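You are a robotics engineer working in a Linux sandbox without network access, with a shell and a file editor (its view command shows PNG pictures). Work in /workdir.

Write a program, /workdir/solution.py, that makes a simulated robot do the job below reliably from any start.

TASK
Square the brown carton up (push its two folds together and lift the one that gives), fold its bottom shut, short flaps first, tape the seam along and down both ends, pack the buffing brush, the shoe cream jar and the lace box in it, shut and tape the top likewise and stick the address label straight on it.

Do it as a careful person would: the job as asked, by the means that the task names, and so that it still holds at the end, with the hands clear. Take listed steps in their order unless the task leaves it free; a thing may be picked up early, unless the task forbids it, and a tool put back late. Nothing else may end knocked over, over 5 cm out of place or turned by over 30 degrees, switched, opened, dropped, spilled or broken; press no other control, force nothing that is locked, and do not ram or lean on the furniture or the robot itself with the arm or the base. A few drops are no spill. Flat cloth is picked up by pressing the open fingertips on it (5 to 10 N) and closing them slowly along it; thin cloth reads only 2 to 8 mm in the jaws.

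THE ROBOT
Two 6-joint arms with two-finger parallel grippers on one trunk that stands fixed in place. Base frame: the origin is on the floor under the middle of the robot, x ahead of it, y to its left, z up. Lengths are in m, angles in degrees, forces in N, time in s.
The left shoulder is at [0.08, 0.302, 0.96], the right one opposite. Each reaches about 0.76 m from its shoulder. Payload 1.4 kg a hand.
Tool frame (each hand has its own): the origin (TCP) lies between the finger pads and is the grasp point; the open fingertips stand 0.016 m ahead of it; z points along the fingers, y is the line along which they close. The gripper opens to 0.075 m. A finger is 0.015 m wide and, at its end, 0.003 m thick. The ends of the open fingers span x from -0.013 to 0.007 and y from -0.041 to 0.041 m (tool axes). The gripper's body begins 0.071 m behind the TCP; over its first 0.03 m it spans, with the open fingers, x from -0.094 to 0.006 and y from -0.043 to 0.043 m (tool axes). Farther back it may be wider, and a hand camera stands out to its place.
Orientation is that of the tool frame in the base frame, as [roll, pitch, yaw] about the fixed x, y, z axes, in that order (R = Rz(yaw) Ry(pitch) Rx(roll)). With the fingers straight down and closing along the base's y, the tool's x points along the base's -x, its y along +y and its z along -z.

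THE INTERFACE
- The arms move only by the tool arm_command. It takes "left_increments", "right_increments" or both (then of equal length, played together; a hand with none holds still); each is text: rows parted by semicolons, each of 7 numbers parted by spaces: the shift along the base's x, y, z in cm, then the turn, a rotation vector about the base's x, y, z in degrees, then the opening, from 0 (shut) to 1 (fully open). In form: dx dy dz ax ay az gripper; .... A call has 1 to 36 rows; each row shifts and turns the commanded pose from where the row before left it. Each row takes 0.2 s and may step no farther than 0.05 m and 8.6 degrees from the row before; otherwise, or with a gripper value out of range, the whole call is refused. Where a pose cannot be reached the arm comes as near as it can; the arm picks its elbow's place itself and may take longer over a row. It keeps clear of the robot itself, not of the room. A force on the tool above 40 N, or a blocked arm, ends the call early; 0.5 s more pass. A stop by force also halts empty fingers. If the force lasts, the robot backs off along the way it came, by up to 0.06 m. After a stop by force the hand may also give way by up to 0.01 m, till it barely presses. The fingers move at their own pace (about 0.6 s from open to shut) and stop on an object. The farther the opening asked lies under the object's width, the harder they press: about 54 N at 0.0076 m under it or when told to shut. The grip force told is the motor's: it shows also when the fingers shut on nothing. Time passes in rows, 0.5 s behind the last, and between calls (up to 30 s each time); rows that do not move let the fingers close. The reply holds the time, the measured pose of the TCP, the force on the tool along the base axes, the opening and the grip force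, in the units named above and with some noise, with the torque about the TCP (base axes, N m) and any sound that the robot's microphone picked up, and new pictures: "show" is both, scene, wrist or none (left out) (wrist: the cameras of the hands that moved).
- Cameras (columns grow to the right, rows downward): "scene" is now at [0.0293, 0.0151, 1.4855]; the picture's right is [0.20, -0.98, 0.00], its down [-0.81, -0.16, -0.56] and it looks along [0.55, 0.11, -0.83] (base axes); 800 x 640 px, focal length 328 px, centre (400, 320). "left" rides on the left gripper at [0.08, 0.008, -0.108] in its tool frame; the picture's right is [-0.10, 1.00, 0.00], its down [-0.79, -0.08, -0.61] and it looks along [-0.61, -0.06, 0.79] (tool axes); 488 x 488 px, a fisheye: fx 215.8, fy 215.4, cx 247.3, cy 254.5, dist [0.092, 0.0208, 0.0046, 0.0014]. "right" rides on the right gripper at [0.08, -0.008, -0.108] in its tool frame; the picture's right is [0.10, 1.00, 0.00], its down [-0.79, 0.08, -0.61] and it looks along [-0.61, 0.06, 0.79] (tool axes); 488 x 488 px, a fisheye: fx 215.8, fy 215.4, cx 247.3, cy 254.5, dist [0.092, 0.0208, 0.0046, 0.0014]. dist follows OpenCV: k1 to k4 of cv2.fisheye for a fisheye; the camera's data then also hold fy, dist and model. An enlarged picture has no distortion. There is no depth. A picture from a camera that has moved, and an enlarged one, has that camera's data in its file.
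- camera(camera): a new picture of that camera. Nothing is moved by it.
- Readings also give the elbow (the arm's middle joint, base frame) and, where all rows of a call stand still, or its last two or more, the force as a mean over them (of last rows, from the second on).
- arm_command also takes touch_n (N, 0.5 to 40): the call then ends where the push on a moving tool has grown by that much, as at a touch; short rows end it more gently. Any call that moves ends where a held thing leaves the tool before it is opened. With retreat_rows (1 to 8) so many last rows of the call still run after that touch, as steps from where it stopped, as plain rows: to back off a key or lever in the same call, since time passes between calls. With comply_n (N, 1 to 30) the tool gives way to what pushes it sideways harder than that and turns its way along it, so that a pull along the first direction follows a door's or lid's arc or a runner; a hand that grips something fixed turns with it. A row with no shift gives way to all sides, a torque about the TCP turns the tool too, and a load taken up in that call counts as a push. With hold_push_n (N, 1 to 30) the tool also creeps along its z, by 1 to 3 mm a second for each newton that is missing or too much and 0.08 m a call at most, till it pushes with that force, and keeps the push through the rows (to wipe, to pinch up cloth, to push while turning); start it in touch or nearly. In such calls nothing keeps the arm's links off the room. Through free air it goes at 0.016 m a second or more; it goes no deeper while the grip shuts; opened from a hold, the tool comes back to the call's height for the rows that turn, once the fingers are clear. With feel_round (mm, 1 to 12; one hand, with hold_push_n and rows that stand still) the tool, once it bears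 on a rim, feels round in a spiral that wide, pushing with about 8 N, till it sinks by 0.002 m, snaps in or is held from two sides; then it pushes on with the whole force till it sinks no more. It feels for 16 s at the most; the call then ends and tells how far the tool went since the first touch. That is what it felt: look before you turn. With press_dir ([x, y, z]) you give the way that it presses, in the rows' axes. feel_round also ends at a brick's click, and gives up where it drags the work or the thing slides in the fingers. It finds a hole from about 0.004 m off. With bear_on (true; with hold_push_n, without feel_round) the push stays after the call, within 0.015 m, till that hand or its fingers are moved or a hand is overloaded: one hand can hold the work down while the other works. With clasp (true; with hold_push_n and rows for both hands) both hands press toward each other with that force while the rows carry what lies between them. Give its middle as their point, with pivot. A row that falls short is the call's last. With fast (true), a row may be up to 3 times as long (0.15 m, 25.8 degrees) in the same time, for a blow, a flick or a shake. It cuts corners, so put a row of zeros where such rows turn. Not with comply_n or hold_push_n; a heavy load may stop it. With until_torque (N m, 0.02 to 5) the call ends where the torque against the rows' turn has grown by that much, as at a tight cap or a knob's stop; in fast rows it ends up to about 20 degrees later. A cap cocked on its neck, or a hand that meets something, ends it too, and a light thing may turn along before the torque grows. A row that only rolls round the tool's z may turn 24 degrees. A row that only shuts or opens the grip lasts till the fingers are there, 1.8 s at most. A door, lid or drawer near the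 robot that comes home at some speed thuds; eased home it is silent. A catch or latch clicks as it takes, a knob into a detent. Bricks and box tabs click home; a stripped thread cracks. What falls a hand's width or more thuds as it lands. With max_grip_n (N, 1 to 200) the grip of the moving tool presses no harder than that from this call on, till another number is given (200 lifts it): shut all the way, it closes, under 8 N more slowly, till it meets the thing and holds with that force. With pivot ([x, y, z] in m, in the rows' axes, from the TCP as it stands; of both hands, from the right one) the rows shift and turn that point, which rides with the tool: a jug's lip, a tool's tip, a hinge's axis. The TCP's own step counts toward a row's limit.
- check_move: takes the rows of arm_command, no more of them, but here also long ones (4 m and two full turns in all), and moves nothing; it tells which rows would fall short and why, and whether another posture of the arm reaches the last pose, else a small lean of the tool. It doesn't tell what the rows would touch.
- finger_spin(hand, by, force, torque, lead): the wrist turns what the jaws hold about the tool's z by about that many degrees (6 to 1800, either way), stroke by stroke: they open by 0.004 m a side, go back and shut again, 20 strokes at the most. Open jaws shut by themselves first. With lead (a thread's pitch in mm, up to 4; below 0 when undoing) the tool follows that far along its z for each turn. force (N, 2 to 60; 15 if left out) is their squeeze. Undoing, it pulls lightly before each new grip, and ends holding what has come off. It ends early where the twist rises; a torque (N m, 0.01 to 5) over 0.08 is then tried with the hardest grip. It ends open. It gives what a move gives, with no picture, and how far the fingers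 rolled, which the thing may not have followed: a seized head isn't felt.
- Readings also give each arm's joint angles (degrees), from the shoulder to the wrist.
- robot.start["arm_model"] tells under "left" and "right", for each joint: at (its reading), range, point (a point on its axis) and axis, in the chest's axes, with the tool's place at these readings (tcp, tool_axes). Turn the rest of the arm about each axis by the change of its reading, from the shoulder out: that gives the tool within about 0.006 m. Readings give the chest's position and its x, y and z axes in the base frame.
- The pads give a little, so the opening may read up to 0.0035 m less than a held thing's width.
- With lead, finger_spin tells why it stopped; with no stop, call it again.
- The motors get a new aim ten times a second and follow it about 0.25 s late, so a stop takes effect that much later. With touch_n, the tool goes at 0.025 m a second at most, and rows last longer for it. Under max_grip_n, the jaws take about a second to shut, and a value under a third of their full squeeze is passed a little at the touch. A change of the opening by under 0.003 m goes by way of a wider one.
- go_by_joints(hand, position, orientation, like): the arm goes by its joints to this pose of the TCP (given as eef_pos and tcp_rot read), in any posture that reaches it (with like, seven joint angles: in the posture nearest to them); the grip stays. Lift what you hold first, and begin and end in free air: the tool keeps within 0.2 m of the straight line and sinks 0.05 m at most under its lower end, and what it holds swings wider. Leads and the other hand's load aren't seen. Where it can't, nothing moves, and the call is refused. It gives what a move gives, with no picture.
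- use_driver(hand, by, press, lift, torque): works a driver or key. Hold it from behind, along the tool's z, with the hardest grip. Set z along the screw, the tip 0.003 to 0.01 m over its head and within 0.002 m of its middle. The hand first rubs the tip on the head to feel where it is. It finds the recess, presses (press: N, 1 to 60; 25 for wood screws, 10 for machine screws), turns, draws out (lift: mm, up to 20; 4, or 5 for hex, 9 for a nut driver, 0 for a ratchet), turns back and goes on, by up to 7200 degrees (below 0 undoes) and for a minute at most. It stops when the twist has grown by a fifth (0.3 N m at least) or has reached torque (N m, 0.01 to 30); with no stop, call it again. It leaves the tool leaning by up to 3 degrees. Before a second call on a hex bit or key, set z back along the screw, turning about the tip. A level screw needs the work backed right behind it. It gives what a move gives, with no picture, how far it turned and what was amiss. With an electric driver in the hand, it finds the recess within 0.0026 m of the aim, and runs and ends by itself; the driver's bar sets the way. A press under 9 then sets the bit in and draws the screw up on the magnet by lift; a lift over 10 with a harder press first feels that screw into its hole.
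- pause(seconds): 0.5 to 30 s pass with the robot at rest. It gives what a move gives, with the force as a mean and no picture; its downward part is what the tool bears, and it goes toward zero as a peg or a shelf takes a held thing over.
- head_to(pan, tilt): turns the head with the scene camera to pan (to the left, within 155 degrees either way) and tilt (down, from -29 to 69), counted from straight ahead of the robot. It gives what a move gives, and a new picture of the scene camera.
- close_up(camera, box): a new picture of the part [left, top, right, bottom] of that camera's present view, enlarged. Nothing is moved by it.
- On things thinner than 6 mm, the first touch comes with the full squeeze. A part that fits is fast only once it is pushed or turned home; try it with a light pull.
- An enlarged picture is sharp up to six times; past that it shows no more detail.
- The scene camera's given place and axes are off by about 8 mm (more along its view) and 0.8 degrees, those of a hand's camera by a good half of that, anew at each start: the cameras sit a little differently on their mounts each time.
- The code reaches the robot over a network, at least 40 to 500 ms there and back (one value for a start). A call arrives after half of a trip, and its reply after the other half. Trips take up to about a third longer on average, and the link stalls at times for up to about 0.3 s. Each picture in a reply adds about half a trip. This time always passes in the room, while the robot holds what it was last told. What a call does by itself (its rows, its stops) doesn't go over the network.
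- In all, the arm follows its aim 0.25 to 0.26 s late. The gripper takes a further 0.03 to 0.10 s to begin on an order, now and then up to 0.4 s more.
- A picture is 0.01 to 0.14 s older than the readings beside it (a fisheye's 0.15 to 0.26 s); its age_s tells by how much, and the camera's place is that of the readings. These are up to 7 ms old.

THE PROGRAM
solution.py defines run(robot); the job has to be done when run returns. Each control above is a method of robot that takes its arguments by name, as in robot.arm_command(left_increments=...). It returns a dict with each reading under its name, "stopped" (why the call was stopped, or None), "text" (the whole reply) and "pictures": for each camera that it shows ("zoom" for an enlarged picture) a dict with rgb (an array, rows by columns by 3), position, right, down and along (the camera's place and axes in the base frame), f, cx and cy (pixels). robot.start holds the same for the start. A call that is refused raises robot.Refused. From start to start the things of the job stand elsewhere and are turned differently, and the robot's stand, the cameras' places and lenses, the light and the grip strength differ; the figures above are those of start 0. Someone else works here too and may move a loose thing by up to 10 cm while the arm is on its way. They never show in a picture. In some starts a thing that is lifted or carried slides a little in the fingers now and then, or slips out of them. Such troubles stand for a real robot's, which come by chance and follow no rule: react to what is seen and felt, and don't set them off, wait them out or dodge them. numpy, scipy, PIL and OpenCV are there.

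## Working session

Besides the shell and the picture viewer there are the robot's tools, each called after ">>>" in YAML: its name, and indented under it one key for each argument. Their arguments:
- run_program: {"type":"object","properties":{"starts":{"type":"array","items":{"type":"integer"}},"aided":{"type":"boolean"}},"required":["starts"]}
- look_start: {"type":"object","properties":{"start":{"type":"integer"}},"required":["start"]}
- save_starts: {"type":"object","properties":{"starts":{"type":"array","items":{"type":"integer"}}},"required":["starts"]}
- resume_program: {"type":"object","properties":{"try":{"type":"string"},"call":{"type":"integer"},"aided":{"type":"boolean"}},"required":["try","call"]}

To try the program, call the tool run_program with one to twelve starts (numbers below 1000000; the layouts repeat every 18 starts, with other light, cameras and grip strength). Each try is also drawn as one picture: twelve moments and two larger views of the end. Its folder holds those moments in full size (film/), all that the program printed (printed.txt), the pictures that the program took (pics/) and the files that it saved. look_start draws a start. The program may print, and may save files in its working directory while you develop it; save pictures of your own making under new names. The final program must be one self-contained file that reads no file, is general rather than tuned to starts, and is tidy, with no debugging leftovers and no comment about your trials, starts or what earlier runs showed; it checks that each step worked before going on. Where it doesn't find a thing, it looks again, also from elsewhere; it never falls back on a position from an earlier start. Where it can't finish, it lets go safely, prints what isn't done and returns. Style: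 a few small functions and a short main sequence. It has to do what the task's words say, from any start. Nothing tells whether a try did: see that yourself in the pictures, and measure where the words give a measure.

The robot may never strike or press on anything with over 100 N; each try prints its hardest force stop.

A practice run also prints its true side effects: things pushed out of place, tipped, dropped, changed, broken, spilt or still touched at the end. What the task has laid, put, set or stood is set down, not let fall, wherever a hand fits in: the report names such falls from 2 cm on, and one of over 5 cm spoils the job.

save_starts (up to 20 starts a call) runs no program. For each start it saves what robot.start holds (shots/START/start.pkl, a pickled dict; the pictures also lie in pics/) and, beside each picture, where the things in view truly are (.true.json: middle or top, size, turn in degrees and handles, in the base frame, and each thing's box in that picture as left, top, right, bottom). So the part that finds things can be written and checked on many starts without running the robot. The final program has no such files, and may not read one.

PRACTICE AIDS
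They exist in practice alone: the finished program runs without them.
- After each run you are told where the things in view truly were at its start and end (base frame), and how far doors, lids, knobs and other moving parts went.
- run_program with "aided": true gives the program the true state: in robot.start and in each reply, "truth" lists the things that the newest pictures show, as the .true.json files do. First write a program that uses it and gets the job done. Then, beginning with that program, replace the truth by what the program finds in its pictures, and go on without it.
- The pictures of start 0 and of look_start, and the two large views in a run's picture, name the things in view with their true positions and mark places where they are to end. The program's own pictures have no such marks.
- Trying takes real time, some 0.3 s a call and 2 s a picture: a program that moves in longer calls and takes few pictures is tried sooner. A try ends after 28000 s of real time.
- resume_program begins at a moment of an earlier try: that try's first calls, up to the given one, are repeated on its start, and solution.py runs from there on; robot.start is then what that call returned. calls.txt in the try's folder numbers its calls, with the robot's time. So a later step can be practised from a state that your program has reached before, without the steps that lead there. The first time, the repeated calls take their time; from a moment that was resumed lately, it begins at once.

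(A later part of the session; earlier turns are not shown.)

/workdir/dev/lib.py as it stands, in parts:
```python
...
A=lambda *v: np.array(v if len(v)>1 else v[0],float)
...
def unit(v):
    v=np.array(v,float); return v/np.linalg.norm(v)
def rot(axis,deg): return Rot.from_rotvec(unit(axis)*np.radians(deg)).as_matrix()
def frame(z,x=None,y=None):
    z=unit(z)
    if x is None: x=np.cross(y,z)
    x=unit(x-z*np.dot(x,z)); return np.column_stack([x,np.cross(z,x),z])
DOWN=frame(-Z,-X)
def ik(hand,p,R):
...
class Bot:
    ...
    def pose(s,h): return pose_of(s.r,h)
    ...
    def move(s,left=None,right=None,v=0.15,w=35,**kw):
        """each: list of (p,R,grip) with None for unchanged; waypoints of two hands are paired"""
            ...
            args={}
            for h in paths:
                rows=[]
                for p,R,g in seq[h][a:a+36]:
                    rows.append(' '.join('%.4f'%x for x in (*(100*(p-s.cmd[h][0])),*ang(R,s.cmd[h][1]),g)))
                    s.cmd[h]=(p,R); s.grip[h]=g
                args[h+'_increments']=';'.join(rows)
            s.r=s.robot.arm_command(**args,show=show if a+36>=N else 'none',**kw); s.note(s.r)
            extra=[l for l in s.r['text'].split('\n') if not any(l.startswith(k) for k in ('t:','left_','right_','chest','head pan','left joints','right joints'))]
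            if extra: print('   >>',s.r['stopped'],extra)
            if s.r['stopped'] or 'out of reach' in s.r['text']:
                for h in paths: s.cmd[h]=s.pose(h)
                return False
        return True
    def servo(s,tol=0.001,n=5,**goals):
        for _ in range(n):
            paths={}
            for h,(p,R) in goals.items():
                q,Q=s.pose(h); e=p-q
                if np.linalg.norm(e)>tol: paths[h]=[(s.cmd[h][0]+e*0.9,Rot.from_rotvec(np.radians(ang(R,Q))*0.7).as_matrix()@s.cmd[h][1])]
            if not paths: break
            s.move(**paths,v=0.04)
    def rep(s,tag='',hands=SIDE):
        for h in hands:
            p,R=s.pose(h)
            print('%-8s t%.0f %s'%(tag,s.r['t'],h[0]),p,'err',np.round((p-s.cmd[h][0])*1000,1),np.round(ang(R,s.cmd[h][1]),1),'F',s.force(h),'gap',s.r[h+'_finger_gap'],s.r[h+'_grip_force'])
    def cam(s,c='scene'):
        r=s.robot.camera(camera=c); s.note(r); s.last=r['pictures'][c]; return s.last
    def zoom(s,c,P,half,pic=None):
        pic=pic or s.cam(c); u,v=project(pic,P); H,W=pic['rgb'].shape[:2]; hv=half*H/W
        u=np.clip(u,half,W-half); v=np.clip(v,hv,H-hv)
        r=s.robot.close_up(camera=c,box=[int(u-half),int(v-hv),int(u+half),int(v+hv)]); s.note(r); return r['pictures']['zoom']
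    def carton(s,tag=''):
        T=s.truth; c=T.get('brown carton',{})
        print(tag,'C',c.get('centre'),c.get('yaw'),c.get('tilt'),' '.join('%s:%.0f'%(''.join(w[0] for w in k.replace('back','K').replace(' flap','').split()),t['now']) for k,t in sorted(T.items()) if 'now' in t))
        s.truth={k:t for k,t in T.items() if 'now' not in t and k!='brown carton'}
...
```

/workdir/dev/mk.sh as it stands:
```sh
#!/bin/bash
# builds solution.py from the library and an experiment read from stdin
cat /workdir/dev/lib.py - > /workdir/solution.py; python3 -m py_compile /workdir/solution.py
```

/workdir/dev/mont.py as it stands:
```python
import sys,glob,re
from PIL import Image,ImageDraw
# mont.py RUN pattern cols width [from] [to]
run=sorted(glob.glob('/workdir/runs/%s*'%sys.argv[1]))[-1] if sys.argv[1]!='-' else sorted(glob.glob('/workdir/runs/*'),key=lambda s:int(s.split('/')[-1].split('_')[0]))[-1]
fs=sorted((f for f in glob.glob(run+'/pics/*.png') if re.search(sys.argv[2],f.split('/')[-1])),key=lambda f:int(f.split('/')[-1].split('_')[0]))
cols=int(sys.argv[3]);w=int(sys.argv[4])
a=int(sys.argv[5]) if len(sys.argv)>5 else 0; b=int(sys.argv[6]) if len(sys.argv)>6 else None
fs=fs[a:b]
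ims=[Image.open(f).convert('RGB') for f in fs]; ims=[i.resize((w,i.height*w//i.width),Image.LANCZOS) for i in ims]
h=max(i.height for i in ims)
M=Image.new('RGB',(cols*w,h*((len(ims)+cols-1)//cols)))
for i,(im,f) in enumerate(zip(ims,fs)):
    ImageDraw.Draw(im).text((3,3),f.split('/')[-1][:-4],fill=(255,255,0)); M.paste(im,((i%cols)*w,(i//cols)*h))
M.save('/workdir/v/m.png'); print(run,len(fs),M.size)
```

>>> run_program:
  starts: [8]
  aided: true

```text
start 8: the program ran to its end; ended at 65 s after 52 calls; force stops 0; side effects: none; picture: runs/006_start8/film.png
truly, at the start (base frame, m): buffing brush middle [0.358, 0.298, 0.757], turned 106.0 degrees; brown carton inside top [0.442, 0.11, 0.818], turned -90.0 degrees; shoe cream jar middle [0.493, -0.442, 0.76], turned 90.0 degrees; lace box middle [0.368, 0.456, 0.752], turned -25.0 degrees; address label middle [0.582, 0.335, 0.815], turned -90.0 degrees; brown carton back bottom flap middle [0.398, -0.04, 0.751], turned to 0.0 degrees (shut 90.0, open 0.0); brown carton left bottom flap middle [0.402, 0.145, 0.748], turned to 0.0 degrees (shut 90.0, open 0.0); brown carton back wall middle [0.487, -0.04, 0.751], turned to 178.0 degrees (shut 90.0, open 0.0); brown carton front bottom flap middle [0.398, 0.11, 0.742], turned to 0.0 degrees (shut 90.0, open 0.0); brown carton left wall middle [0.487, 0.145, 0.748], turned to 2.0 degrees (shut 90.0, open 0.0); label feeder middle [0.608, 0.335, 0.777], turned -90.0 degrees; brown carton left top flap middle [0.572, 0.145, 0.748], turned to 0.0 degrees (shut 90.0, open 0.0); brown carton back top flap middle [0.576, -0.04, 0.751], turned to 0.0 degrees (shut 90.0, open 0.0); red tape gun middle [0.511, -0.251, 0.769], turned 10.0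 degrees; brown carton front top flap middle [0.576, 0.11, 0.742], turned to 0.0 degrees (shut 90.0, open 0.0)
truly, at the end (base frame, m): brown carton middle [0.462, 0.066, 0.742], turned -80.0 degrees; buffing brush middle [0.358, 0.298, 0.757], turned 106.0 degrees; brown carton inside top [0.418, 0.057, 0.818], turned -80.0 degrees; shoe cream jar middle [0.493, -0.442, 0.76], turned 90.0 degrees; lace box middle [0.368, 0.456, 0.752], turned -25.0 degrees; address label middle [0.582, 0.335, 0.815], turned -90.0 degrees; brown carton back wall middle [0.489, -0.082, 0.751], turned to 178.0 degrees (shut 90.0, open 0.0); red tape gun middle [0.511, -0.253, 0.769], turned 10.0 degrees; brown carton back bottom flap middle [0.402, -0.098, 0.751], turned to 0.1 degrees (shut 90.0, open 0.0); label feeder middle [0.608, 0.335, 0.777], turned -90.0 degrees; brown carton back top flap middle [0.576, -0.066, 0.751], turned to -0.1 degrees (shut 90.0, open 0.0); brown carton left top flap middle [0.539, 0.115, 0.748], turned to 0.4 degrees (shut 90.0, open 0.0); brown carton left wall middle [0.455, 0.1, 0.748], turned to 2.0 degrees (shut 90.0, open 0.0); brown carton front top flap middle [0.549, 0.082, 0.742], turned to -0.0 degrees (shut 90.0, open 0.0); brown carton front bottom flap middle [0.374, 0.049, 0.742], turned to 0.4 degrees (shut 90.0, open 0.0); brown carton left bottom flap middle [0.372, 0.085, 0.748], turned to -0.1 degrees (shut 90.0, open 0.0)
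truly, parts that move: brown carton back bottom flap turns from 90 (shut) to 0 (open) degrees: 0 at the start, -0.1 to 0.5 on the way, 0.1 at the end; brown carton left bottom flap turns from 90 (shut) to 0 (open) degrees: 0 at the start, -0.2 to 0 on the way, -0.1 at the end; brown carton back wall turns from 90 (shut) to 0 (open) degrees: 178 at the start, 178 to 178 on the way, 178 at the end; brown carton front bottom flap turns from 90 (shut) to 0 (open) degrees: 0 at the start, 0 to 0.5 on the way, 0.4 at the end; brown carton left wall turns from 90 (shut) to 0 (open) degrees: 2 at the start, 2 to 2 on the way, 2 at the end; brown carton left top flap turns from 90 (shut) to 0 (open) degrees: 0 at the start, -0.6 to 0.4 on the way, 0.4 at the end; brown carton back top flap turns from 90 (shut) to 0 (open) degrees: 0 at the start, -0.1 to 0 on the way, -0.1 at the end; brown carton front top flap turns from 90 (shut) to 0 (open) degrees: 0 at the start, -0.1 to 0.5 on the way, -0 at the end
1162  0.7567] err [0. 0. 0.] [0. 0. 0.] F [ -4.4 -24.4   5.5] gap 0.0 41.4
 C None None None Kb:-0 Kt:-0 Kw:178 fb:0 ft:0 lb:-0 lt:-1 lw:2 rb:0
   >> stopped in row 2 (right hand): the arm was blocked (hand on something outside); the commanded pose is now the measured one ['stops so far: 2', 'stopped in row 2 (right hand): the arm was blocked (hand on something outside); the commanded pose is now the measured one']
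   >> None ['stops so far: 2']
==  1 1 -0.111
   >> None ['stops so far: 2']
   >> None ['stops so far: 2']
   >> None ['stops so far: 2']
   >> None ['stops so far: 2']
   >> None ['stops so far: 2']
hover    t43 l [0.4766 0.2801 0.7643] err [ 7.8 -4.7 10.7] [-4.9 -1.6 -0.3] F [-5.2  2.5  5.2] gap 0.0 45.4
hover    t43 r [ 0.4804 -0.1215  0.7621] err [12.6 16.2 11. ] [ 6.3 -1.6  0.5] F [ 1.8 -0.5  2.3] gap 0.0 41.7
   >> None ['stops so far: 2']
in0.040  t45 l [0.48   0.2746 0.7615] err [11.2 29.8  7.9] [-0.3 -0.2  4.6] F [-7.3 12.7 12. ] gap 0.0 45.4
in0.040  t45 r [ 0.485  -0.0979  0.7644] err [17.2 -0.2 13.3] [ 4.5 -1.7 -1.3] F [-0.7 -5.2  5.9] gap 0.0 41.9
   >> None ['stops so far: 2']
in0.080  t46 l [0.4836 0.26   0.7588] err [14.8 55.2  5.2] [4.  0.7 9.2] F [-12.9  17.5  15.1] gap 0.0 45.7
in0.080  t46 r [ 0.49  -0.058  0.768] err [22.2 -0.3 16.9] [ 3.4 -2.9 -1.8] F [-2.2 -5.3  6.3] gap 0.0 41.8
 C None None None Kb:0 Kt:-0 Kw:178 fb:0 ft:0 lb:-0 lt:0 lw:2 rb:0
   >> None ['stops so far: 2']
   >> None ['stops so far: 2']
==  1 0 -0.135
   >> None ['stops so far: 2']
   >> None ['stops so far: 2']
   >> None ['stops so far: 2']
   >> None ['stops so far: 2']
   >> None ['stops so far: 2']
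hover    t57 l [0.4748 0.2603 0.7629] err [ 5.4 -1.2 10. ] [-4.7 -0.4  0.4] F [-4.6  5.8  8.3] gap 0.0 45.1
hover    t57 r [ 0.4807 -0.1352  0.763 ] err [13.4 16.3  8.2] [ 5.3 -3.  -0.2] F [-2.  -1.6  2.2] gap 0.0 42.4
   >> None ['stops so far: 2']
in0.040  t59 l [0.4778 0.2551 0.7603] err [ 8.4 33.6  7.4] [-0.3  1.2  5.7] F [-9.5 14.8 13.1] gap 0.0 45.1
in0.040  t59 r [ 0.4792 -0.1149  0.7631] err [11.9 -3.4  8.3] [ 1.2 -2.4 -1.4] F [-3.2 -5.5  3.5] gap 0.0 41.8
   >> None ['stops so far: 2']
in0.080  t60 l [0.4822 0.2433 0.7575] err [12.8 61.8  4.6] [ 4.9  2.4 10.9] F [-14.3  20.1  17.4] gap 0.0 45.7
in0.080  t60 r [ 0.4794 -0.0839  0.7646] err [ 12.1 -12.4   9.8] [-0.5 -2.3 -2. ] F [-3.9 -6.7  5.6] gap 0.0 41.6
 C [0.461, 0.102, 0.745] -80.0 2 Kb:0 Kt:-0 Kw:178 fb:0 ft:-0 lb:-0 lt:0 lw:2
   >> None ['stops so far: 2']
   >> None ['stops so far: 2']
```

```bash
cd /workdir; python3 dev/mont.py - '0(0[2-9]|[1-9].)_' 4 400
```

```text
/workdir/runs/006_start8 11 (1600, 1200)
```

View /workdir/v/m.png

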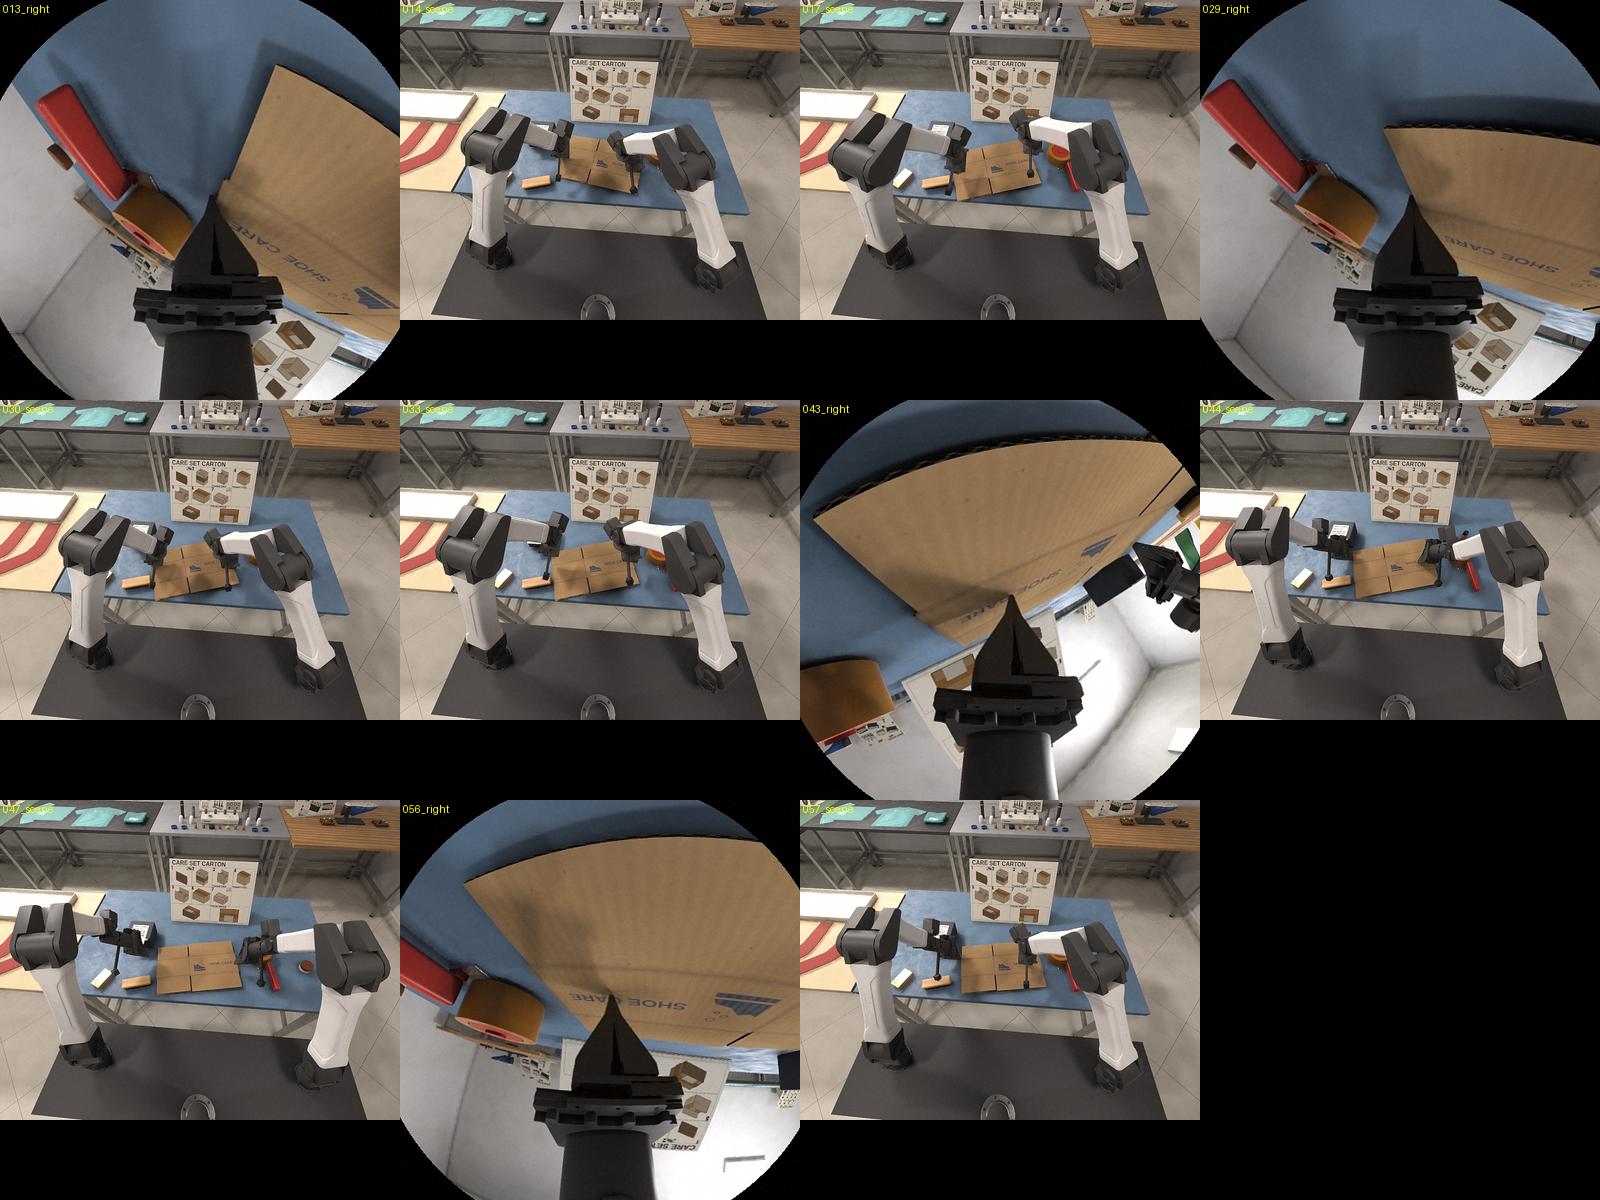

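```bash
cd /workdir; grep -v 'stops so far: .*\]$' runs/006_start8/printed.txt | head -24 | cut -c1-170; python3 - <<'E'
s=open('dev/lib.py').read()
s=s.replace("'left joints','right joints'","'left joints','right joints','stops so far'")
s=s.replace("if extra: print('   >>',s.r['stopped'],extra)","if extra: print('   >>',extra)")
s=s.replace("for h in paths: s.cmd[h]=s.pose(h)","for h in paths: s.cmd[h]=s.pose(h)")
open('dev/lib.py','w').write(s)
E
dev/mk.sh <<'E'
def run(robot):
    b=Bot(robot)
    # look at the near edge, low, from the front
    b.move(right=[(A(.3,-.2,.9),DOWN,1)],left=[(A(.3,.2,.9),DOWN,1)])
    R=rot(Y,-25)@DOWN
    b.move(right=[(A(.39,-.15,.80),R,1),(A(.39,-.15,.772),R,1)],left=[(A(.39,.2,.80),R,1),(A(.39,.2,.772),R,1)])
    pic=b.cam('right'); b.zoom('right',A(.36,-.15,.745),45,pic); b.zoom('right',A(.436,-.15,.745),41,pic)
    pic=b.cam('left'); b.zoom('left',A(.36,.22,.745),45,pic); b.zoom('left',A(.436,.22,.745),41,pic); b.zoom('left',A(.36,.06,.745),41,pic)
    b.move(right=[(A(.3,-.3,.9),DOWN,1)],left=[(A(.3,.35,.9),DOWN,1)])
    pic=b.cam(); b.zoom('scene',A(.42,-.13,.745),33,pic); b.zoom('scene',A(.42,.2,.745),33,pic); b.zoom('scene',A(.42,.04,.745),33,pic)
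E
```

```text
==  0.3 0.0 -0.152
hover    t8 l [0.4699 0.2429 0.7561] err [1.9 1.7 4.3] [ 0.1 -1.1  0.1] F [-3.   0.8  0.9] gap 0.0 45.2
hover    t8 r [ 0.4694 -0.164   0.758 ] err [-0.1  0.7  3.4] [ 0.2 -0.3  0.2] F [-3.7 -1.2  1.5] gap 0.0 42.3
in0.040  t10 l [0.4693 0.2301 0.7556] err [ 1.3 28.9  3.8] [ 4.1 -0.   2.6] F [-5.1  7.7  9.3] gap 0.0 44.7
in0.040  t10 r [ 0.4694 -0.1424  0.7576] err [ -0.1 -17.7   3. ] [-2.3  0.  -0.9] F [-5.5 -6.4  2. ] gap 0.0 41.9
in0.080  t11 l [0.4759 0.2223 0.7559] err [ 7.9 61.1  4.1] [10.7 -1.5  6. ] F [-3.2 12.1  5. ] gap 0.0 44.9
in0.080  t11 r [ 0.4668 -0.1425  0.7578] err [ -2.7 -57.8   3.2] [-10.3   1.   -3.3] F [ -3.2 -12.6   4.4] gap 0.0 41.7
in0.120  t13 l [0.4862 0.2157 0.7557] err [18.2 94.5  3.9] [16.7 -3.2  9.3] F [-1.5 19.2  5.5] gap 0.0 44.8
in0.120  t13 r [ 0.4598 -0.1412  0.7576] err [ -9.7 -96.5   3. ] [-18.2   3.4  -4.2] F [ -4.4 -18.1   5. ] gap 0.0 41.7
   >> None ['left hand out of reach, approached as far as the arm can: row 4 (row 4: the arm would meet the other arm; short by 0.005 m and 0.0 degrees)']
in0.160  t14 l [0.5007 0.2086 0.7576] err [0. 0. 0.] [0. 0. 0.] F [ 1.  23.2  5.4] gap 0.0 45.0
in0.160  t14 r [ 0.4488 -0.14    0.7563] err [0. 0. 0.] [0. 0. 0.] F [ -5.6 -24.9   6.7] gap 0.0 41.5
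 C None None None Kb:0 Kt:0 Kw:178 fb:0 ft:0 lb:0 lt:0 lw:2
==  0 0 -0.117
hover    t25 l [0.4644 0.2738 0.755 ] err [-2.8  1.9  2.9] [1.3 1.4 0.2] F [-0.9  0.1  7.7] gap 0.0 45.2
hover    t25 r [ 0.4695 -0.133   0.7562] err [ 2.8 -1.2  1.7] [-0.6 -0.7 -0.1] F [ 0.9  1.4 -0.9] gap 0.0 42.0
in0.040  t27 l [0.4643 0.2616 0.7548] err [-2.9 29.7  2.7] [5.2 0.6 2.8] F [-2.6  6.6  5.1] gap 0.0 44.9
in0.040  t27 r [ 0.4637 -0.1194  0.7563] err [ -3.  -27.6   1.8] [-4.3  1.2 -1.7] F [-3.7 -6.6  3. ] gap 0.0 41.6
in0.080  t28 l [0.4649 0.2567 0.7545] err [-2.3 64.8  2.4] [11.9  0.3  6.2] F [-2.6 13.8  4.4] gap 0.0 44.8
in0.080  t28 r [ 0.463  -0.1168  0.7562] err [ -3.7 -65.    1.7] [-11.6   1.9  -3.9] F [ -5.  -14.6   4.9] gap 0.0 41.8
in0.120  t30 l [0.4619 0.2504 0.7535] err [-5.3 98.5  1.4] [18.5  1.2  8.6] F [-3.7 21.   5.2] gap 0.0 44.8
in0.120  t30 r [ 0.4628 -0.1165  0.7566] err [  -3.9 -104.7    2.1] [-19.3   3.1  -4.9] F [ -4.6 -21.5   3.8] gap 0.0 41.7
in0.160  t31 l [0.4594 0.2485 0.7533] err [0. 0. 0.] [0. 0. 0.] F [-1.7 22.1  4.1] gap 0.0 45.2
in0.160  t31 r [ 0.4631 -0.1162  0.7567] err [0. 0. 0.] [0. 0. 0.] F [ -4.4 -24.4   5.5] gap 0.0 41.4
```

>>> run_program:
  starts: [8]

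```text
start 8: the program ran to its end; ended at 10 s after 14 calls; force stops 0; side effects: none; picture: runs/007_start8/film.png
truly, at the start (base frame, m): buffing brush middle [0.358, 0.298, 0.757], turned 106.0 degrees; brown carton inside top [0.442, 0.11, 0.818], turned -90.0 degrees; shoe cream jar middle [0.493, -0.442, 0.76], turned 90.0 degrees; lace box middle [0.368, 0.456, 0.752], turned -25.0 degrees; address label middle [0.582, 0.335, 0.815], turned -90.0 degrees; brown carton back bottom flap middle [0.398, -0.04, 0.751], turned to 0.0 degrees (shut 90.0, open 0.0); brown carton left bottom flap middle [0.402, 0.145, 0.748], turned to 0.0 degrees (shut 90.0, open 0.0); brown carton back wall middle [0.487, -0.04, 0.751], turned to 178.0 degrees (shut 90.0, open 0.0); brown carton front bottom flap middle [0.398, 0.11, 0.742], turned to 0.0 degrees (shut 90.0, open 0.0); brown carton left wall middle [0.487, 0.145, 0.748], turned to 2.0 degrees (shut 90.0, open 0.0); label feeder middle [0.608, 0.335, 0.777], turned -90.0 degrees; brown carton left top flap middle [0.572, 0.145, 0.748], turned to 0.0 degrees (shut 90.0, open 0.0); brown carton back top flap middle [0.576, -0.04, 0.751], turned to 0.0 degrees (shut 90.0, open 0.0); red tape gun middle [0.511, -0.251, 0.769], turned 10.0 degrees; brown carton front top flap middle [0.576, 0.11, 0.742], turned to 0.0 degrees (shut 90.0, open 0.0)
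truly, at the end (base frame, m): brown carton middle [0.487, 0.11, 0.742], turned -90.0 degrees; buffing brush middle [0.347, 0.32, 0.757], turned 105.0 degrees; brown carton inside top [0.442, 0.11, 0.818], turned -90.0 degrees; lace box middle [0.368, 0.456, 0.752], turned -25.0 degrees; address label middle [0.582, 0.335, 0.815], turned -90.0 degrees; brown carton left bottom flap middle [0.402, 0.145, 0.748], turned to 0.0 degrees (shut 90.0, open 0.0); red tape gun middle [0.511, -0.251, 0.769], turned 10.0 degrees; brown carton right bottom flap middle [0.402, -0.075, 0.744], turned to -0.0 degrees (shut 90.0, open 0.0); brown carton front bottom flap middle [0.398, 0.11, 0.742], turned to 0.0 degrees (shut 90.0, open 0.0); brown carton back bottom flap middle [0.398, -0.04, 0.751], turned to 0.0 degrees (shut 90.0, open 0.0); brown carton left wall middle [0.487, 0.145, 0.748], turned to 2.0 degrees (shut 90.0, open 0.0); label feeder middle [0.608, 0.335, 0.777], turned -90.0 degrees; brown carton back wall middle [0.487, -0.04, 0.751], turned to 178.0 degrees (shut 90.0, open 0.0); brown carton left top flap middle [0.572, 0.145, 0.748], turned to 0.0 degrees (shut 90.0, open 0.0); brown carton front top flap middle [0.576, 0.11, 0.742], turned to 0.0 degrees (shut 90.0, open 0.0); brown carton back top flap middle [0.576, -0.04, 0.751], turned to 0.0 degrees (shut 90.0, open 0.0)
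truly, parts that move: brown carton back bottom flap turns from 90 (shut) to 0 (open) degrees: 0 at the start, 0 to 0 on the way, 0 at the end; brown carton left bottom flap turns from 90 (shut) to 0 (open) degrees: 0 at the start, 0 to 0 on the way, 0 at the end; brown carton back wall turns from 90 (shut) to 0 (open) degrees: 178 at the start, 178 to 178 on the way, 178 at the end; brown carton front bottom flap turns from 90 (shut) to 0 (open) degrees: 0 at the start, 0 to 0 on the way, 0 at the end; brown carton left wall turns from 90 (shut) to 0 (open) degrees: 2 at the start, 2 to 2 on the way, 2 at the end; brown carton left top flap turns from 90 (shut) to 0 (open) degrees: 0 at the start, 0 to 0 on the way, 0 at the end; brown carton back top flap turns from 90 (shut) to 0 (open) degrees: 0 at the start, 0 to 0 on the way, 0 at the end; brown carton front top flap turns from 90 (shut) to 0 (open) degrees: 0 at the start, 0 to 0 on the way, 0 at the end
```

```bash
cd /workdir; python3 dev/mont.py - 'zoom' 4 480
```

```text
/workdir/runs/007_start8 8 (1920, 960)
```

View /workdir/v/m.png

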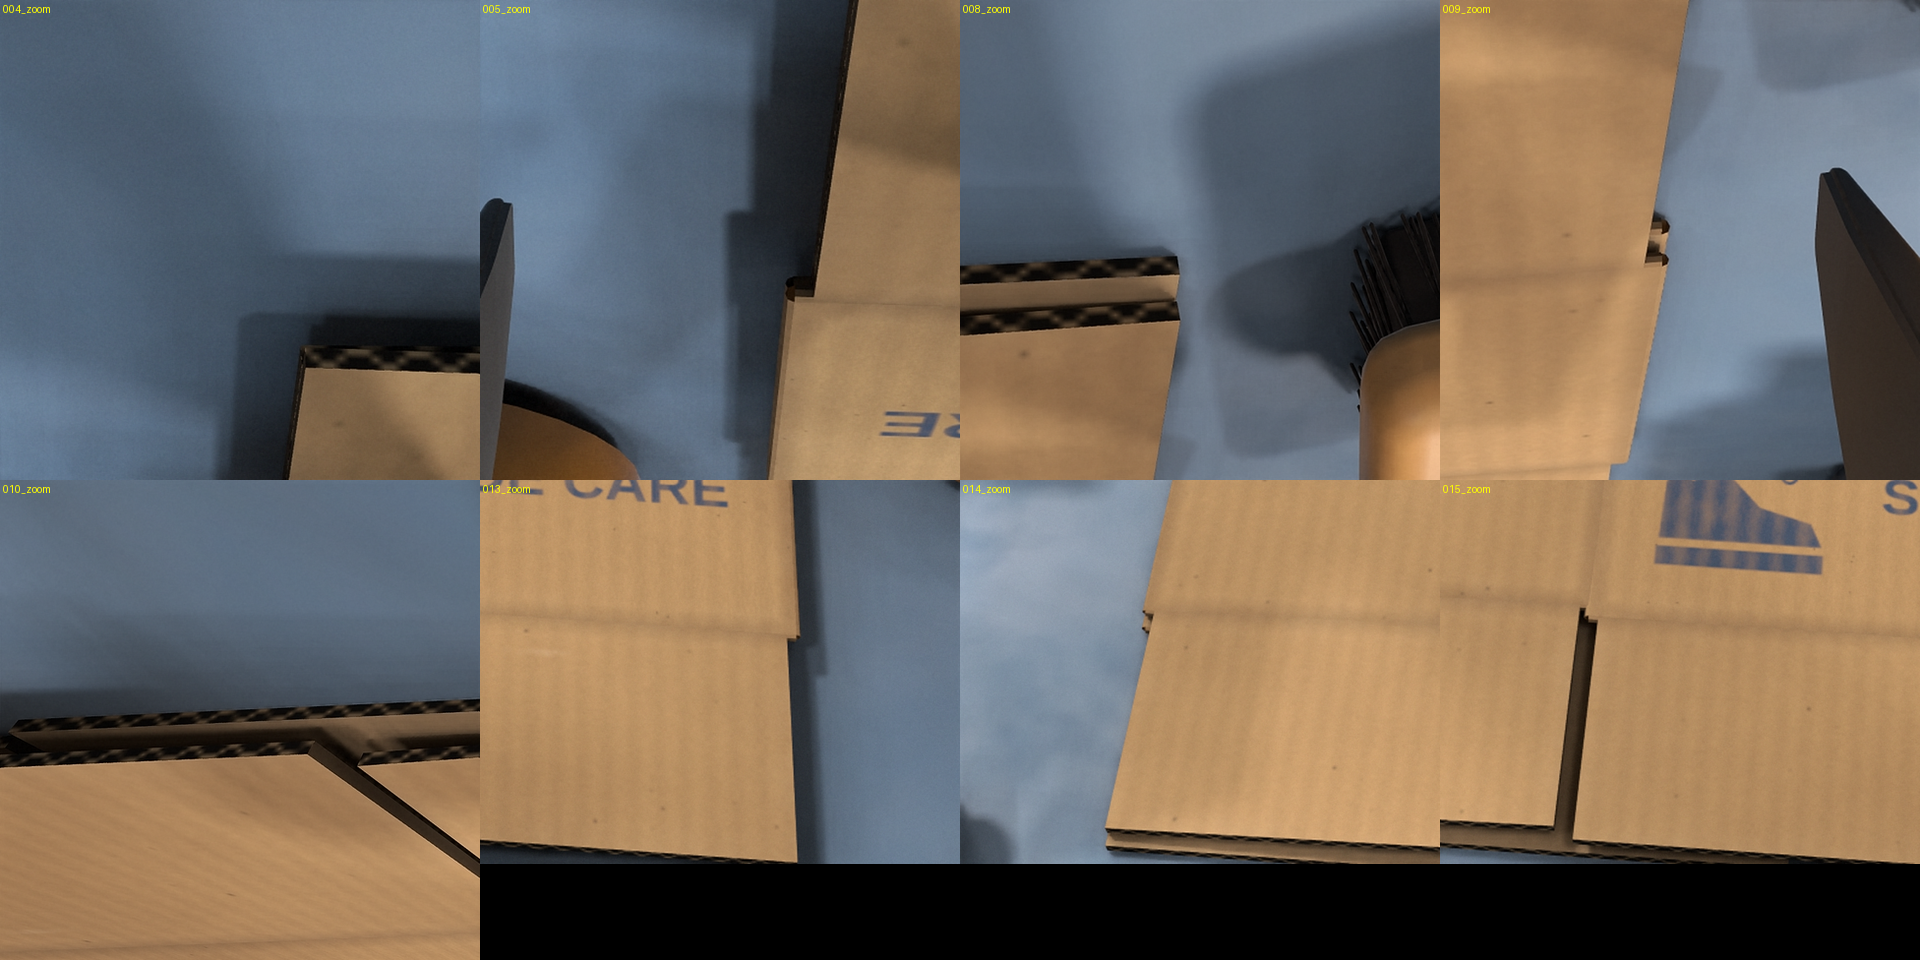

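```bash
cd /workdir; dev/mk.sh <<'E'
def run(robot):
    b=Bot(robot)
    zr=unit(A(1,0.5,-.75)); RR=frame(zr,x=-Y); tip=A(0,0,.016)
    for R in (frame(zr,x=np.cross(Z,zr)),frame(zr,x=-np.cross(Z,zr))): print(ik('right',A(.33,-.04,.76),R))
    RR=frame(zr,x=-np.cross(Z,zr))
    tr=lambda t:t-RR@tip
    zl=unit(A(.45,-.3,-1)); RL=frame(zl,y=Y); tl=lambda t:t-RL@tip
    b.move(right=[(A(.3,-.15,.93),DOWN,0),(tr(A(.335,-.04,.85)),RR,0),(tr(A(.335,-.04,.76)),)],left=[(),(tl(A(.46,.17,.85)),RL,0),(tl(A(.46,.17,.76)),)])
    b.move(right=[(tr(A(.335,-.04,.733)),)],left=[(tl(A(.46,.17,.725)),)],v=.05); b.rep('touch')
    b.servo(right=(b.pose('right')[0]+A(0,0,.004),RR),n=3); b.rep('hover',['right'])
    p=b.cmd['right'][0]
    b.move(right=[(p+.035*X,)],v=.03,show='both'); b.rep('push',['right']); b.carton()
    for a in (15,30,60):
        t=np.radians(a)
        b.move(right=[(p+A(.04+.075*(1-np.cos(t)),0,.075*np.sin(t)),)],v=.04,show='both'); b.rep('a%d'%a,['right']); b.carton()
    b.move(right=[(A(.3,-.1,.85),)],v=.1,show='both'); b.carton('rel')
    robot.pause(seconds=10); b.cam(); b.carton('10s')
E
```

```text
(no output)
```

>>> run_program:
  starts: [8]
  aided: true

```text
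start 8: the program ran to its end; ended at 30 s after 12 calls; force stops 0; side effects: none; picture: runs/008_start8/film.png
truly, at the start (base frame, m): buffing brush middle [0.358, 0.298, 0.757], turned 106.0 degrees; brown carton inside top [0.442, 0.11, 0.818], turned -90.0 degrees; shoe cream jar middle [0.493, -0.442, 0.76], turned 90.0 degrees; lace box middle [0.368, 0.456, 0.752], turned -25.0 degrees; address label middle [0.582, 0.335, 0.815], turned -90.0 degrees; brown carton back bottom flap middle [0.398, -0.04, 0.751], turned to 0.0 degrees (shut 90.0, open 0.0); brown carton left bottom flap middle [0.402, 0.145, 0.748], turned to 0.0 degrees (shut 90.0, open 0.0); brown carton back wall middle [0.487, -0.04, 0.751], turned to 178.0 degrees (shut 90.0, open 0.0); brown carton front bottom flap middle [0.398, 0.11, 0.742], turned to 0.0 degrees (shut 90.0, open 0.0); brown carton left wall middle [0.487, 0.145, 0.748], turned to 2.0 degrees (shut 90.0, open 0.0); label feeder middle [0.608, 0.335, 0.777], turned -90.0 degrees; brown carton left top flap middle [0.572, 0.145, 0.748], turned to 0.0 degrees (shut 90.0, open 0.0); brown carton back top flap middle [0.576, -0.04, 0.751], turned to 0.0 degrees (shut 90.0, open 0.0); red tape gun middle [0.511, -0.251, 0.769], turned 10.0 degrees; brown carton front top flap middle [0.576, 0.11, 0.742], turned to 0.0 degrees (shut 90.0, open 0.0)
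truly, at the end (base frame, m): buffing brush middle [0.358, 0.298, 0.757], turned 106.0 degrees; brown carton inside top [0.442, 0.11, 0.818], turned -90.0 degrees; shoe cream jar middle [0.493, -0.442, 0.76], turned 90.0 degrees; lace box middle [0.368, 0.456, 0.752], turned -25.0 degrees; address label middle [0.582, 0.335, 0.815], turned -90.0 degrees; brown carton left wall middle [0.487, 0.145, 0.748], turned to 2.0 degrees (shut 90.0, open 0.0); brown carton left bottom flap middle [0.402, 0.145, 0.748], turned to 0.0 degrees (shut 90.0, open 0.0); brown carton front bottom flap middle [0.398, 0.11, 0.742], turned to 0.0 degrees (shut 90.0, open 0.0); brown carton left top flap middle [0.572, 0.145, 0.748], turned to 0.0 degrees (shut 90.0, open 0.0); brown carton front top flap middle [0.576, 0.11, 0.742], turned to 0.0 degrees (shut 90.0, open 0.0); brown carton right bottom flap middle [0.402, -0.075, 0.744], turned to -0.0 degrees (shut 90.0, open 0.0); brown carton back bottom flap middle [0.398, -0.04, 0.751], turned to 0.0 degrees (shut 90.0, open 0.0); brown carton right wall middle [0.487, -0.075, 0.744], turned to 2.0 degrees (shut 90.0, open 0.0); brown carton back wall middle [0.487, -0.04, 0.751], turned to 178.0 degrees (shut 90.0, open 0.0); label feeder middle [0.608, 0.335, 0.777], turned -90.0 degrees; brown carton back top flap middle [0.576, -0.04, 0.751], turned to 0.0 degrees (shut 90.0, open 0.0)
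truly, parts that move: brown carton back bottom flap turns from 90 (shut) to 0 (open) degrees: 0 at the start, 0 to 0 on the way, 0 at the end; brown carton left bottom flap turns from 90 (shut) to 0 (open) degrees: 0 at the start, 0 to 0 on the way, 0 at the end; brown carton back wall turns from 90 (shut) to 0 (open) degrees: 178 at the start, 178 to 178 on the way, 178 at the end; brown carton front bottom flap turns from 90 (shut) to 0 (open) degrees: 0 at the start, 0 to 0 on the way, 0 at the end; brown carton left wall turns from 90 (shut) to 0 (open) degrees: 2 at the start, 2 to 2 on the way, 2 at the end; brown carton left top flap turns from 90 (shut) to 0 (open) degrees: 0 at the start, 0 to 0 on the way, 0 at the end; brown carton back top flap turns from 90 (shut) to 0 (open) degrees: 0 at the start, 0 to 0 on the way, 0 at the end; brown carton front top flap turns from 90 (shut) to 0 (open) degrees: 0 at the start, 0 to 0 on the way, 0 at the end
[ 43.7187  45.7391 157.0865 -77.7549 104.1777  99.7568]
[ 61.9121  43.4476 147.9034 -61.9163 118.7142 -68.4397]
   >> ["right hand out of reach, approached as far as the arm can: row 25 (row 25: the arm would meet the robot's body; short by 0.02 m and 0.0 degrees)"]
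   >> ["right hand out of reach, approached as far as the arm can: row 1 (row 1: the arm would meet the robot's body; short by 0.008 m and 0.0 degrees)"]
touch    t7 l [0.4555 0.1769 0.7707] err [0. 0. 0.] [0. 0. 0.] F [0.3 0.6 2.1] gap 0.0 42.8
touch    t7 r [ 0.3235 -0.0458  0.793 ] err [0. 0. 0.] [0. 0. 0.] F [-0.4  0.6  2.6] gap 0.0 44.8
hover    t10 r [ 0.3236 -0.0452  0.7976] err [-0.4 -0.2 -5.3] [-0.3  0.1 -0.1] F [ 0.7  1.  -3.5] gap 0.0 44.7
push     t11 r [ 0.3571 -0.0441  0.8035] err [-1.9  0.9  0.6] [ 0.2 -0.3  0.1] F [-1.4 -0.2  2.1] gap 0.0 44.8
 C None None None Kb:0 Kt:0 Kw:178 fb:0 ft:0 lb:0 lt:0 lw:2 rb:-0 rt:-0 rw:2
a15      t13 r [ 0.3623 -0.0477  0.814 ] err [-4.3 -2.7 -8.3] [-0.9  0.5  0.1] F [-1.1 -0.1 -3.7] gap 0.0 45.0
 C None None None Kb:0 Kw:178 fb:0 ft:0 lb:0 lt:0 lw:2 rb:-0 rt:-0 rw:2
a30      t15 r [ 0.3705 -0.0475  0.8317] err [-3.6 -2.5 -8.7] [-0.9  0.5  0.1] F [-0.8  0.6 -3.3] gap 0.0 44.6
 C None None None Kb:0 Kw:178 fb:0 ft:0 lb:0 lt:0 lw:2 rb:-0 rt:-0 rw:2
a60      t17 r [ 0.3982 -0.0468  0.8588] err [-3.3 -1.8 -9.1] [-1.   0.7  0.1] F [-0.2  1.7 -3.3] gap 0.0 44.7
 C None None None Kb:0 Kt:0 Kw:178 fb:0 ft:0 lb:0 lt:0 lw:2 rb:-0 rt:-0 rw:2
rel C None None None Kb:0 Kt:0 Kw:178 fb:0 ft:0 lb:0 lt:0 lw:2 rb:-0 rw:2
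10s C None None None Kb:0 Kt:0 Kw:178 fb:0 ft:0 lb:0 lt:0 lw:2 rb:-0 rw:2
```

```bash
cd /workdir; python3 dev/mont.py - '0(0[2-9]|[1-9].)_' 4 400 0 8
```

```text
/workdir/runs/008_start8 8 (1600, 800)
```

View /workdir/v/m.png

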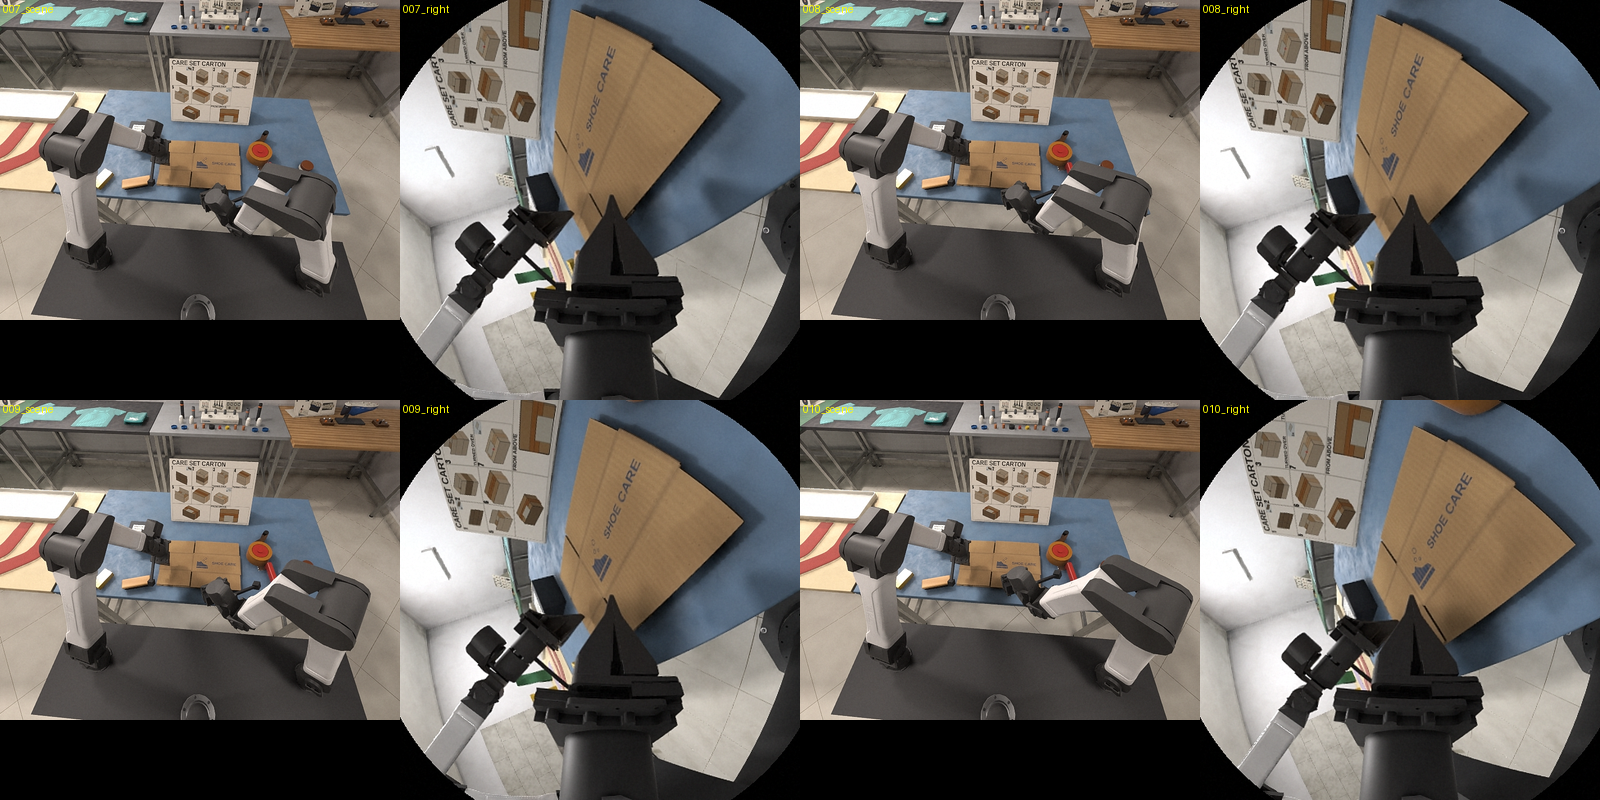

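```bash
cd /workdir; python3 - <<'E'
s=open('solution.py').read()
s=s.replace("A(1,0.5,-.75)","A(1,0.6,-1.1)").replace("-.04,","-.07,")
open('solution.py','w').write(s)
E
```

```text
(no output)
```

>>> run_program:
  starts: [8]
  aided: true

```text
start 8: the program ran to its end; ended at 31 s after 12 calls; force stops 0; side effects: care carton left is still touched; picture: runs/009_start8/film.png
truly, at the start (base frame, m): buffing brush middle [0.358, 0.298, 0.757], turned 106.0 degrees; brown carton inside top [0.442, 0.11, 0.818], turned -90.0 degrees; shoe cream jar middle [0.493, -0.442, 0.76], turned 90.0 degrees; lace box middle [0.368, 0.456, 0.752], turned -25.0 degrees; address label middle [0.582, 0.335, 0.815], turned -90.0 degrees; brown carton back bottom flap middle [0.398, -0.04, 0.751], turned to 0.0 degrees (shut 90.0, open 0.0); brown carton left bottom flap middle [0.402, 0.145, 0.748], turned to 0.0 degrees (shut 90.0, open 0.0); brown carton back wall middle [0.487, -0.04, 0.751], turned to 178.0 degrees (shut 90.0, open 0.0); brown carton front bottom flap middle [0.398, 0.11, 0.742], turned to 0.0 degrees (shut 90.0, open 0.0); brown carton left wall middle [0.487, 0.145, 0.748], turned to 2.0 degrees (shut 90.0, open 0.0); label feeder middle [0.608, 0.335, 0.777], turned -90.0 degrees; brown carton left top flap middle [0.572, 0.145, 0.748], turned to 0.0 degrees (shut 90.0, open 0.0); brown carton back top flap middle [0.576, -0.04, 0.751], turned to 0.0 degrees (shut 90.0, open 0.0); red tape gun middle [0.511, -0.251, 0.769], turned 10.0 degrees; brown carton front top flap middle [0.576, 0.11, 0.742], turned to 0.0 degrees (shut 90.0, open 0.0)
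truly, at the end (base frame, m): buffing brush middle [0.358, 0.298, 0.757], turned 106.0 degrees; brown carton inside top [0.455, 0.103, 0.818], turned -91.0 degrees; shoe cream jar middle [0.493, -0.442, 0.76], turned 90.0 degrees; lace box middle [0.368, 0.456, 0.752], turned -25.0 degrees; address label middle [0.582, 0.335, 0.815], turned -90.0 degrees; brown carton left wall middle [0.5, 0.138, 0.748], turned to 2.0 degrees (shut 90.0, open 0.0); brown carton left bottom flap middle [0.415, 0.139, 0.748], turned to 0.0 degrees (shut 90.0, open 0.0); brown carton front bottom flap middle [0.411, 0.103, 0.742], turned to 0.1 degrees (shut 90.0, open 0.0); brown carton left top flap middle [0.585, 0.137, 0.748], turned to 0.0 degrees (shut 90.0, open 0.0); brown carton front top flap middle [0.589, 0.102, 0.742], turned to 0.0 degrees (shut 90.0, open 0.0); brown carton right bottom flap middle [0.413, -0.082, 0.744], turned to -0.0 degrees (shut 90.0, open 0.0); brown carton back bottom flap middle [0.41, -0.046, 0.752], turned to -1.2 degrees (shut 90.0, open 0.0); brown carton back wall middle [0.499, -0.047, 0.751], turned to 178.0 degrees (shut 90.0, open 0.0); label feeder middle [0.608, 0.335, 0.777], turned -90.0 degrees; brown carton right wall middle [0.498, -0.083, 0.744], turned to 2.0 degrees (shut 90.0, open 0.0); brown carton back top flap middle [0.587, -0.048, 0.751], turned to 0.0 degrees (shut 90.0, open 0.0)
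truly, parts that move: brown carton back bottom flap turns from 90 (shut) to 0 (open) degrees: 0 at the start, -1.2 to 0 on the way, -1.2 at the end; brown carton left bottom flap turns from 90 (shut) to 0 (open) degrees: 0 at the start, 0 to 0 on the way, 0 at the end; brown carton back wall turns from 90 (shut) to 0 (open) degrees: 178 at the start, 178 to 178 on the way, 178 at the end; brown carton front bottom flap turns from 90 (shut) to 0 (open) degrees: 0 at the start, 0 to 0.1 on the way, 0.1 at the end; brown carton left wall turns from 90 (shut) to 0 (open) degrees: 2 at the start, 2 to 2 on the way, 2 at the end; brown carton left top flap turns from 90 (shut) to 0 (open) degrees: 0 at the start, 0 to 0 on the way, 0 at the end; brown carton back top flap turns from 90 (shut) to 0 (open) degrees: 0 at the start, 0 to 0 on the way, 0 at the end; brown carton front top flap turns from 90 (shut) to 0 (open) degrees: 0 at the start, 0 to 0 on the way, 0 at the end
[ 34.5412  34.6719 157.8704 -59.1595  92.6016  92.4564]
[ 55.0482  34.4359 152.5046 -51.0054 107.2691 -72.9486]
   >> ["right hand out of reach, approached as far as the arm can: row 4 (row 4: the arm would meet the robot's body; short by 0.003 m and 0.0 degrees)"]
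touch    t7 l [0.4655 0.1699 0.7631] err [0. 0. 0.] [0. 0. 0.] F [-3.8  2.4 12.2] gap 0.0 42.8
touch    t7 r [ 0.3238 -0.0771  0.7516] err [0. 0. 0.] [0. 0. 0.] F [-4.6 -1.8  7.4] gap 0.0 44.6
hover    t10 r [ 0.3237 -0.0772  0.7546] err [-1.1 -1.1 -7.2] [-0.7  0.5  0.2] F [-1.4 -0.3 -4.7] gap 0.0 44.7
push     t12 r [ 0.3569 -0.0763  0.7574] err [-2.9 -0.2 -4.4] [0.  0.6 0. ] F [-1.9 -0.9  0.9] gap 0.0 44.8
 C None None None Kb:-0 Kt:0 Kw:178 fb:0 ft:0 lb:0 lt:0 lw:2 rb:-0 rt:-0 rw:2
a15      t14 r [ 0.3642 -0.0768  0.7728] err [-3.1 -0.7 -8.4] [-0.4  0.9  0. ] F [-0.1 -0.4 -4.2] gap 0.0 45.0
 C None None None Kb:-1 Kw:178 fb:0 ft:0 lb:0 lt:0 lw:2 rb:-0 rt:-0 rw:2
a30      t16 r [ 0.3719 -0.0775  0.7906] err [-2.9 -1.4 -8.7] [-0.6  0.9 -0.2] F [-1.4  0.8 -4.8] gap 0.0 45.1
 C None None None Kb:-1 Kw:178 fb:0 ft:0 lb:0 lt:0 lw:2 rb:-0 rt:-0 rw:2
a60      t18 r [ 0.4    -0.0765  0.8166] err [ -2.3  -0.4 -10.1] [-0.5  1.  -0.2] F [-1.3  0.  -2. ] gap 0.0 45.2
 C None None None Kb:-1 Kt:0 Kw:178 fb:0 ft:0 lb:0 lt:0 lw:2 rb:-0 rt:-0 rw:2
rel C None None None Kb:-1 Kt:0 Kw:178 fb:0 ft:0 lb:0 lt:0 lw:2 rb:-0 rw:2
10s C None None None Kb:-1 Kt:0 Kw:178 fb:0 ft:0 lb:0 lt:0 lw:2 rb:-0 rw:2
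```

```bash
cd /workdir; python3 dev/mont.py - '0(0[2-9]|[1-9].)_right' 5 380 0 8
```

```text
/workdir/runs/009_start8 5 (1900, 380)
```

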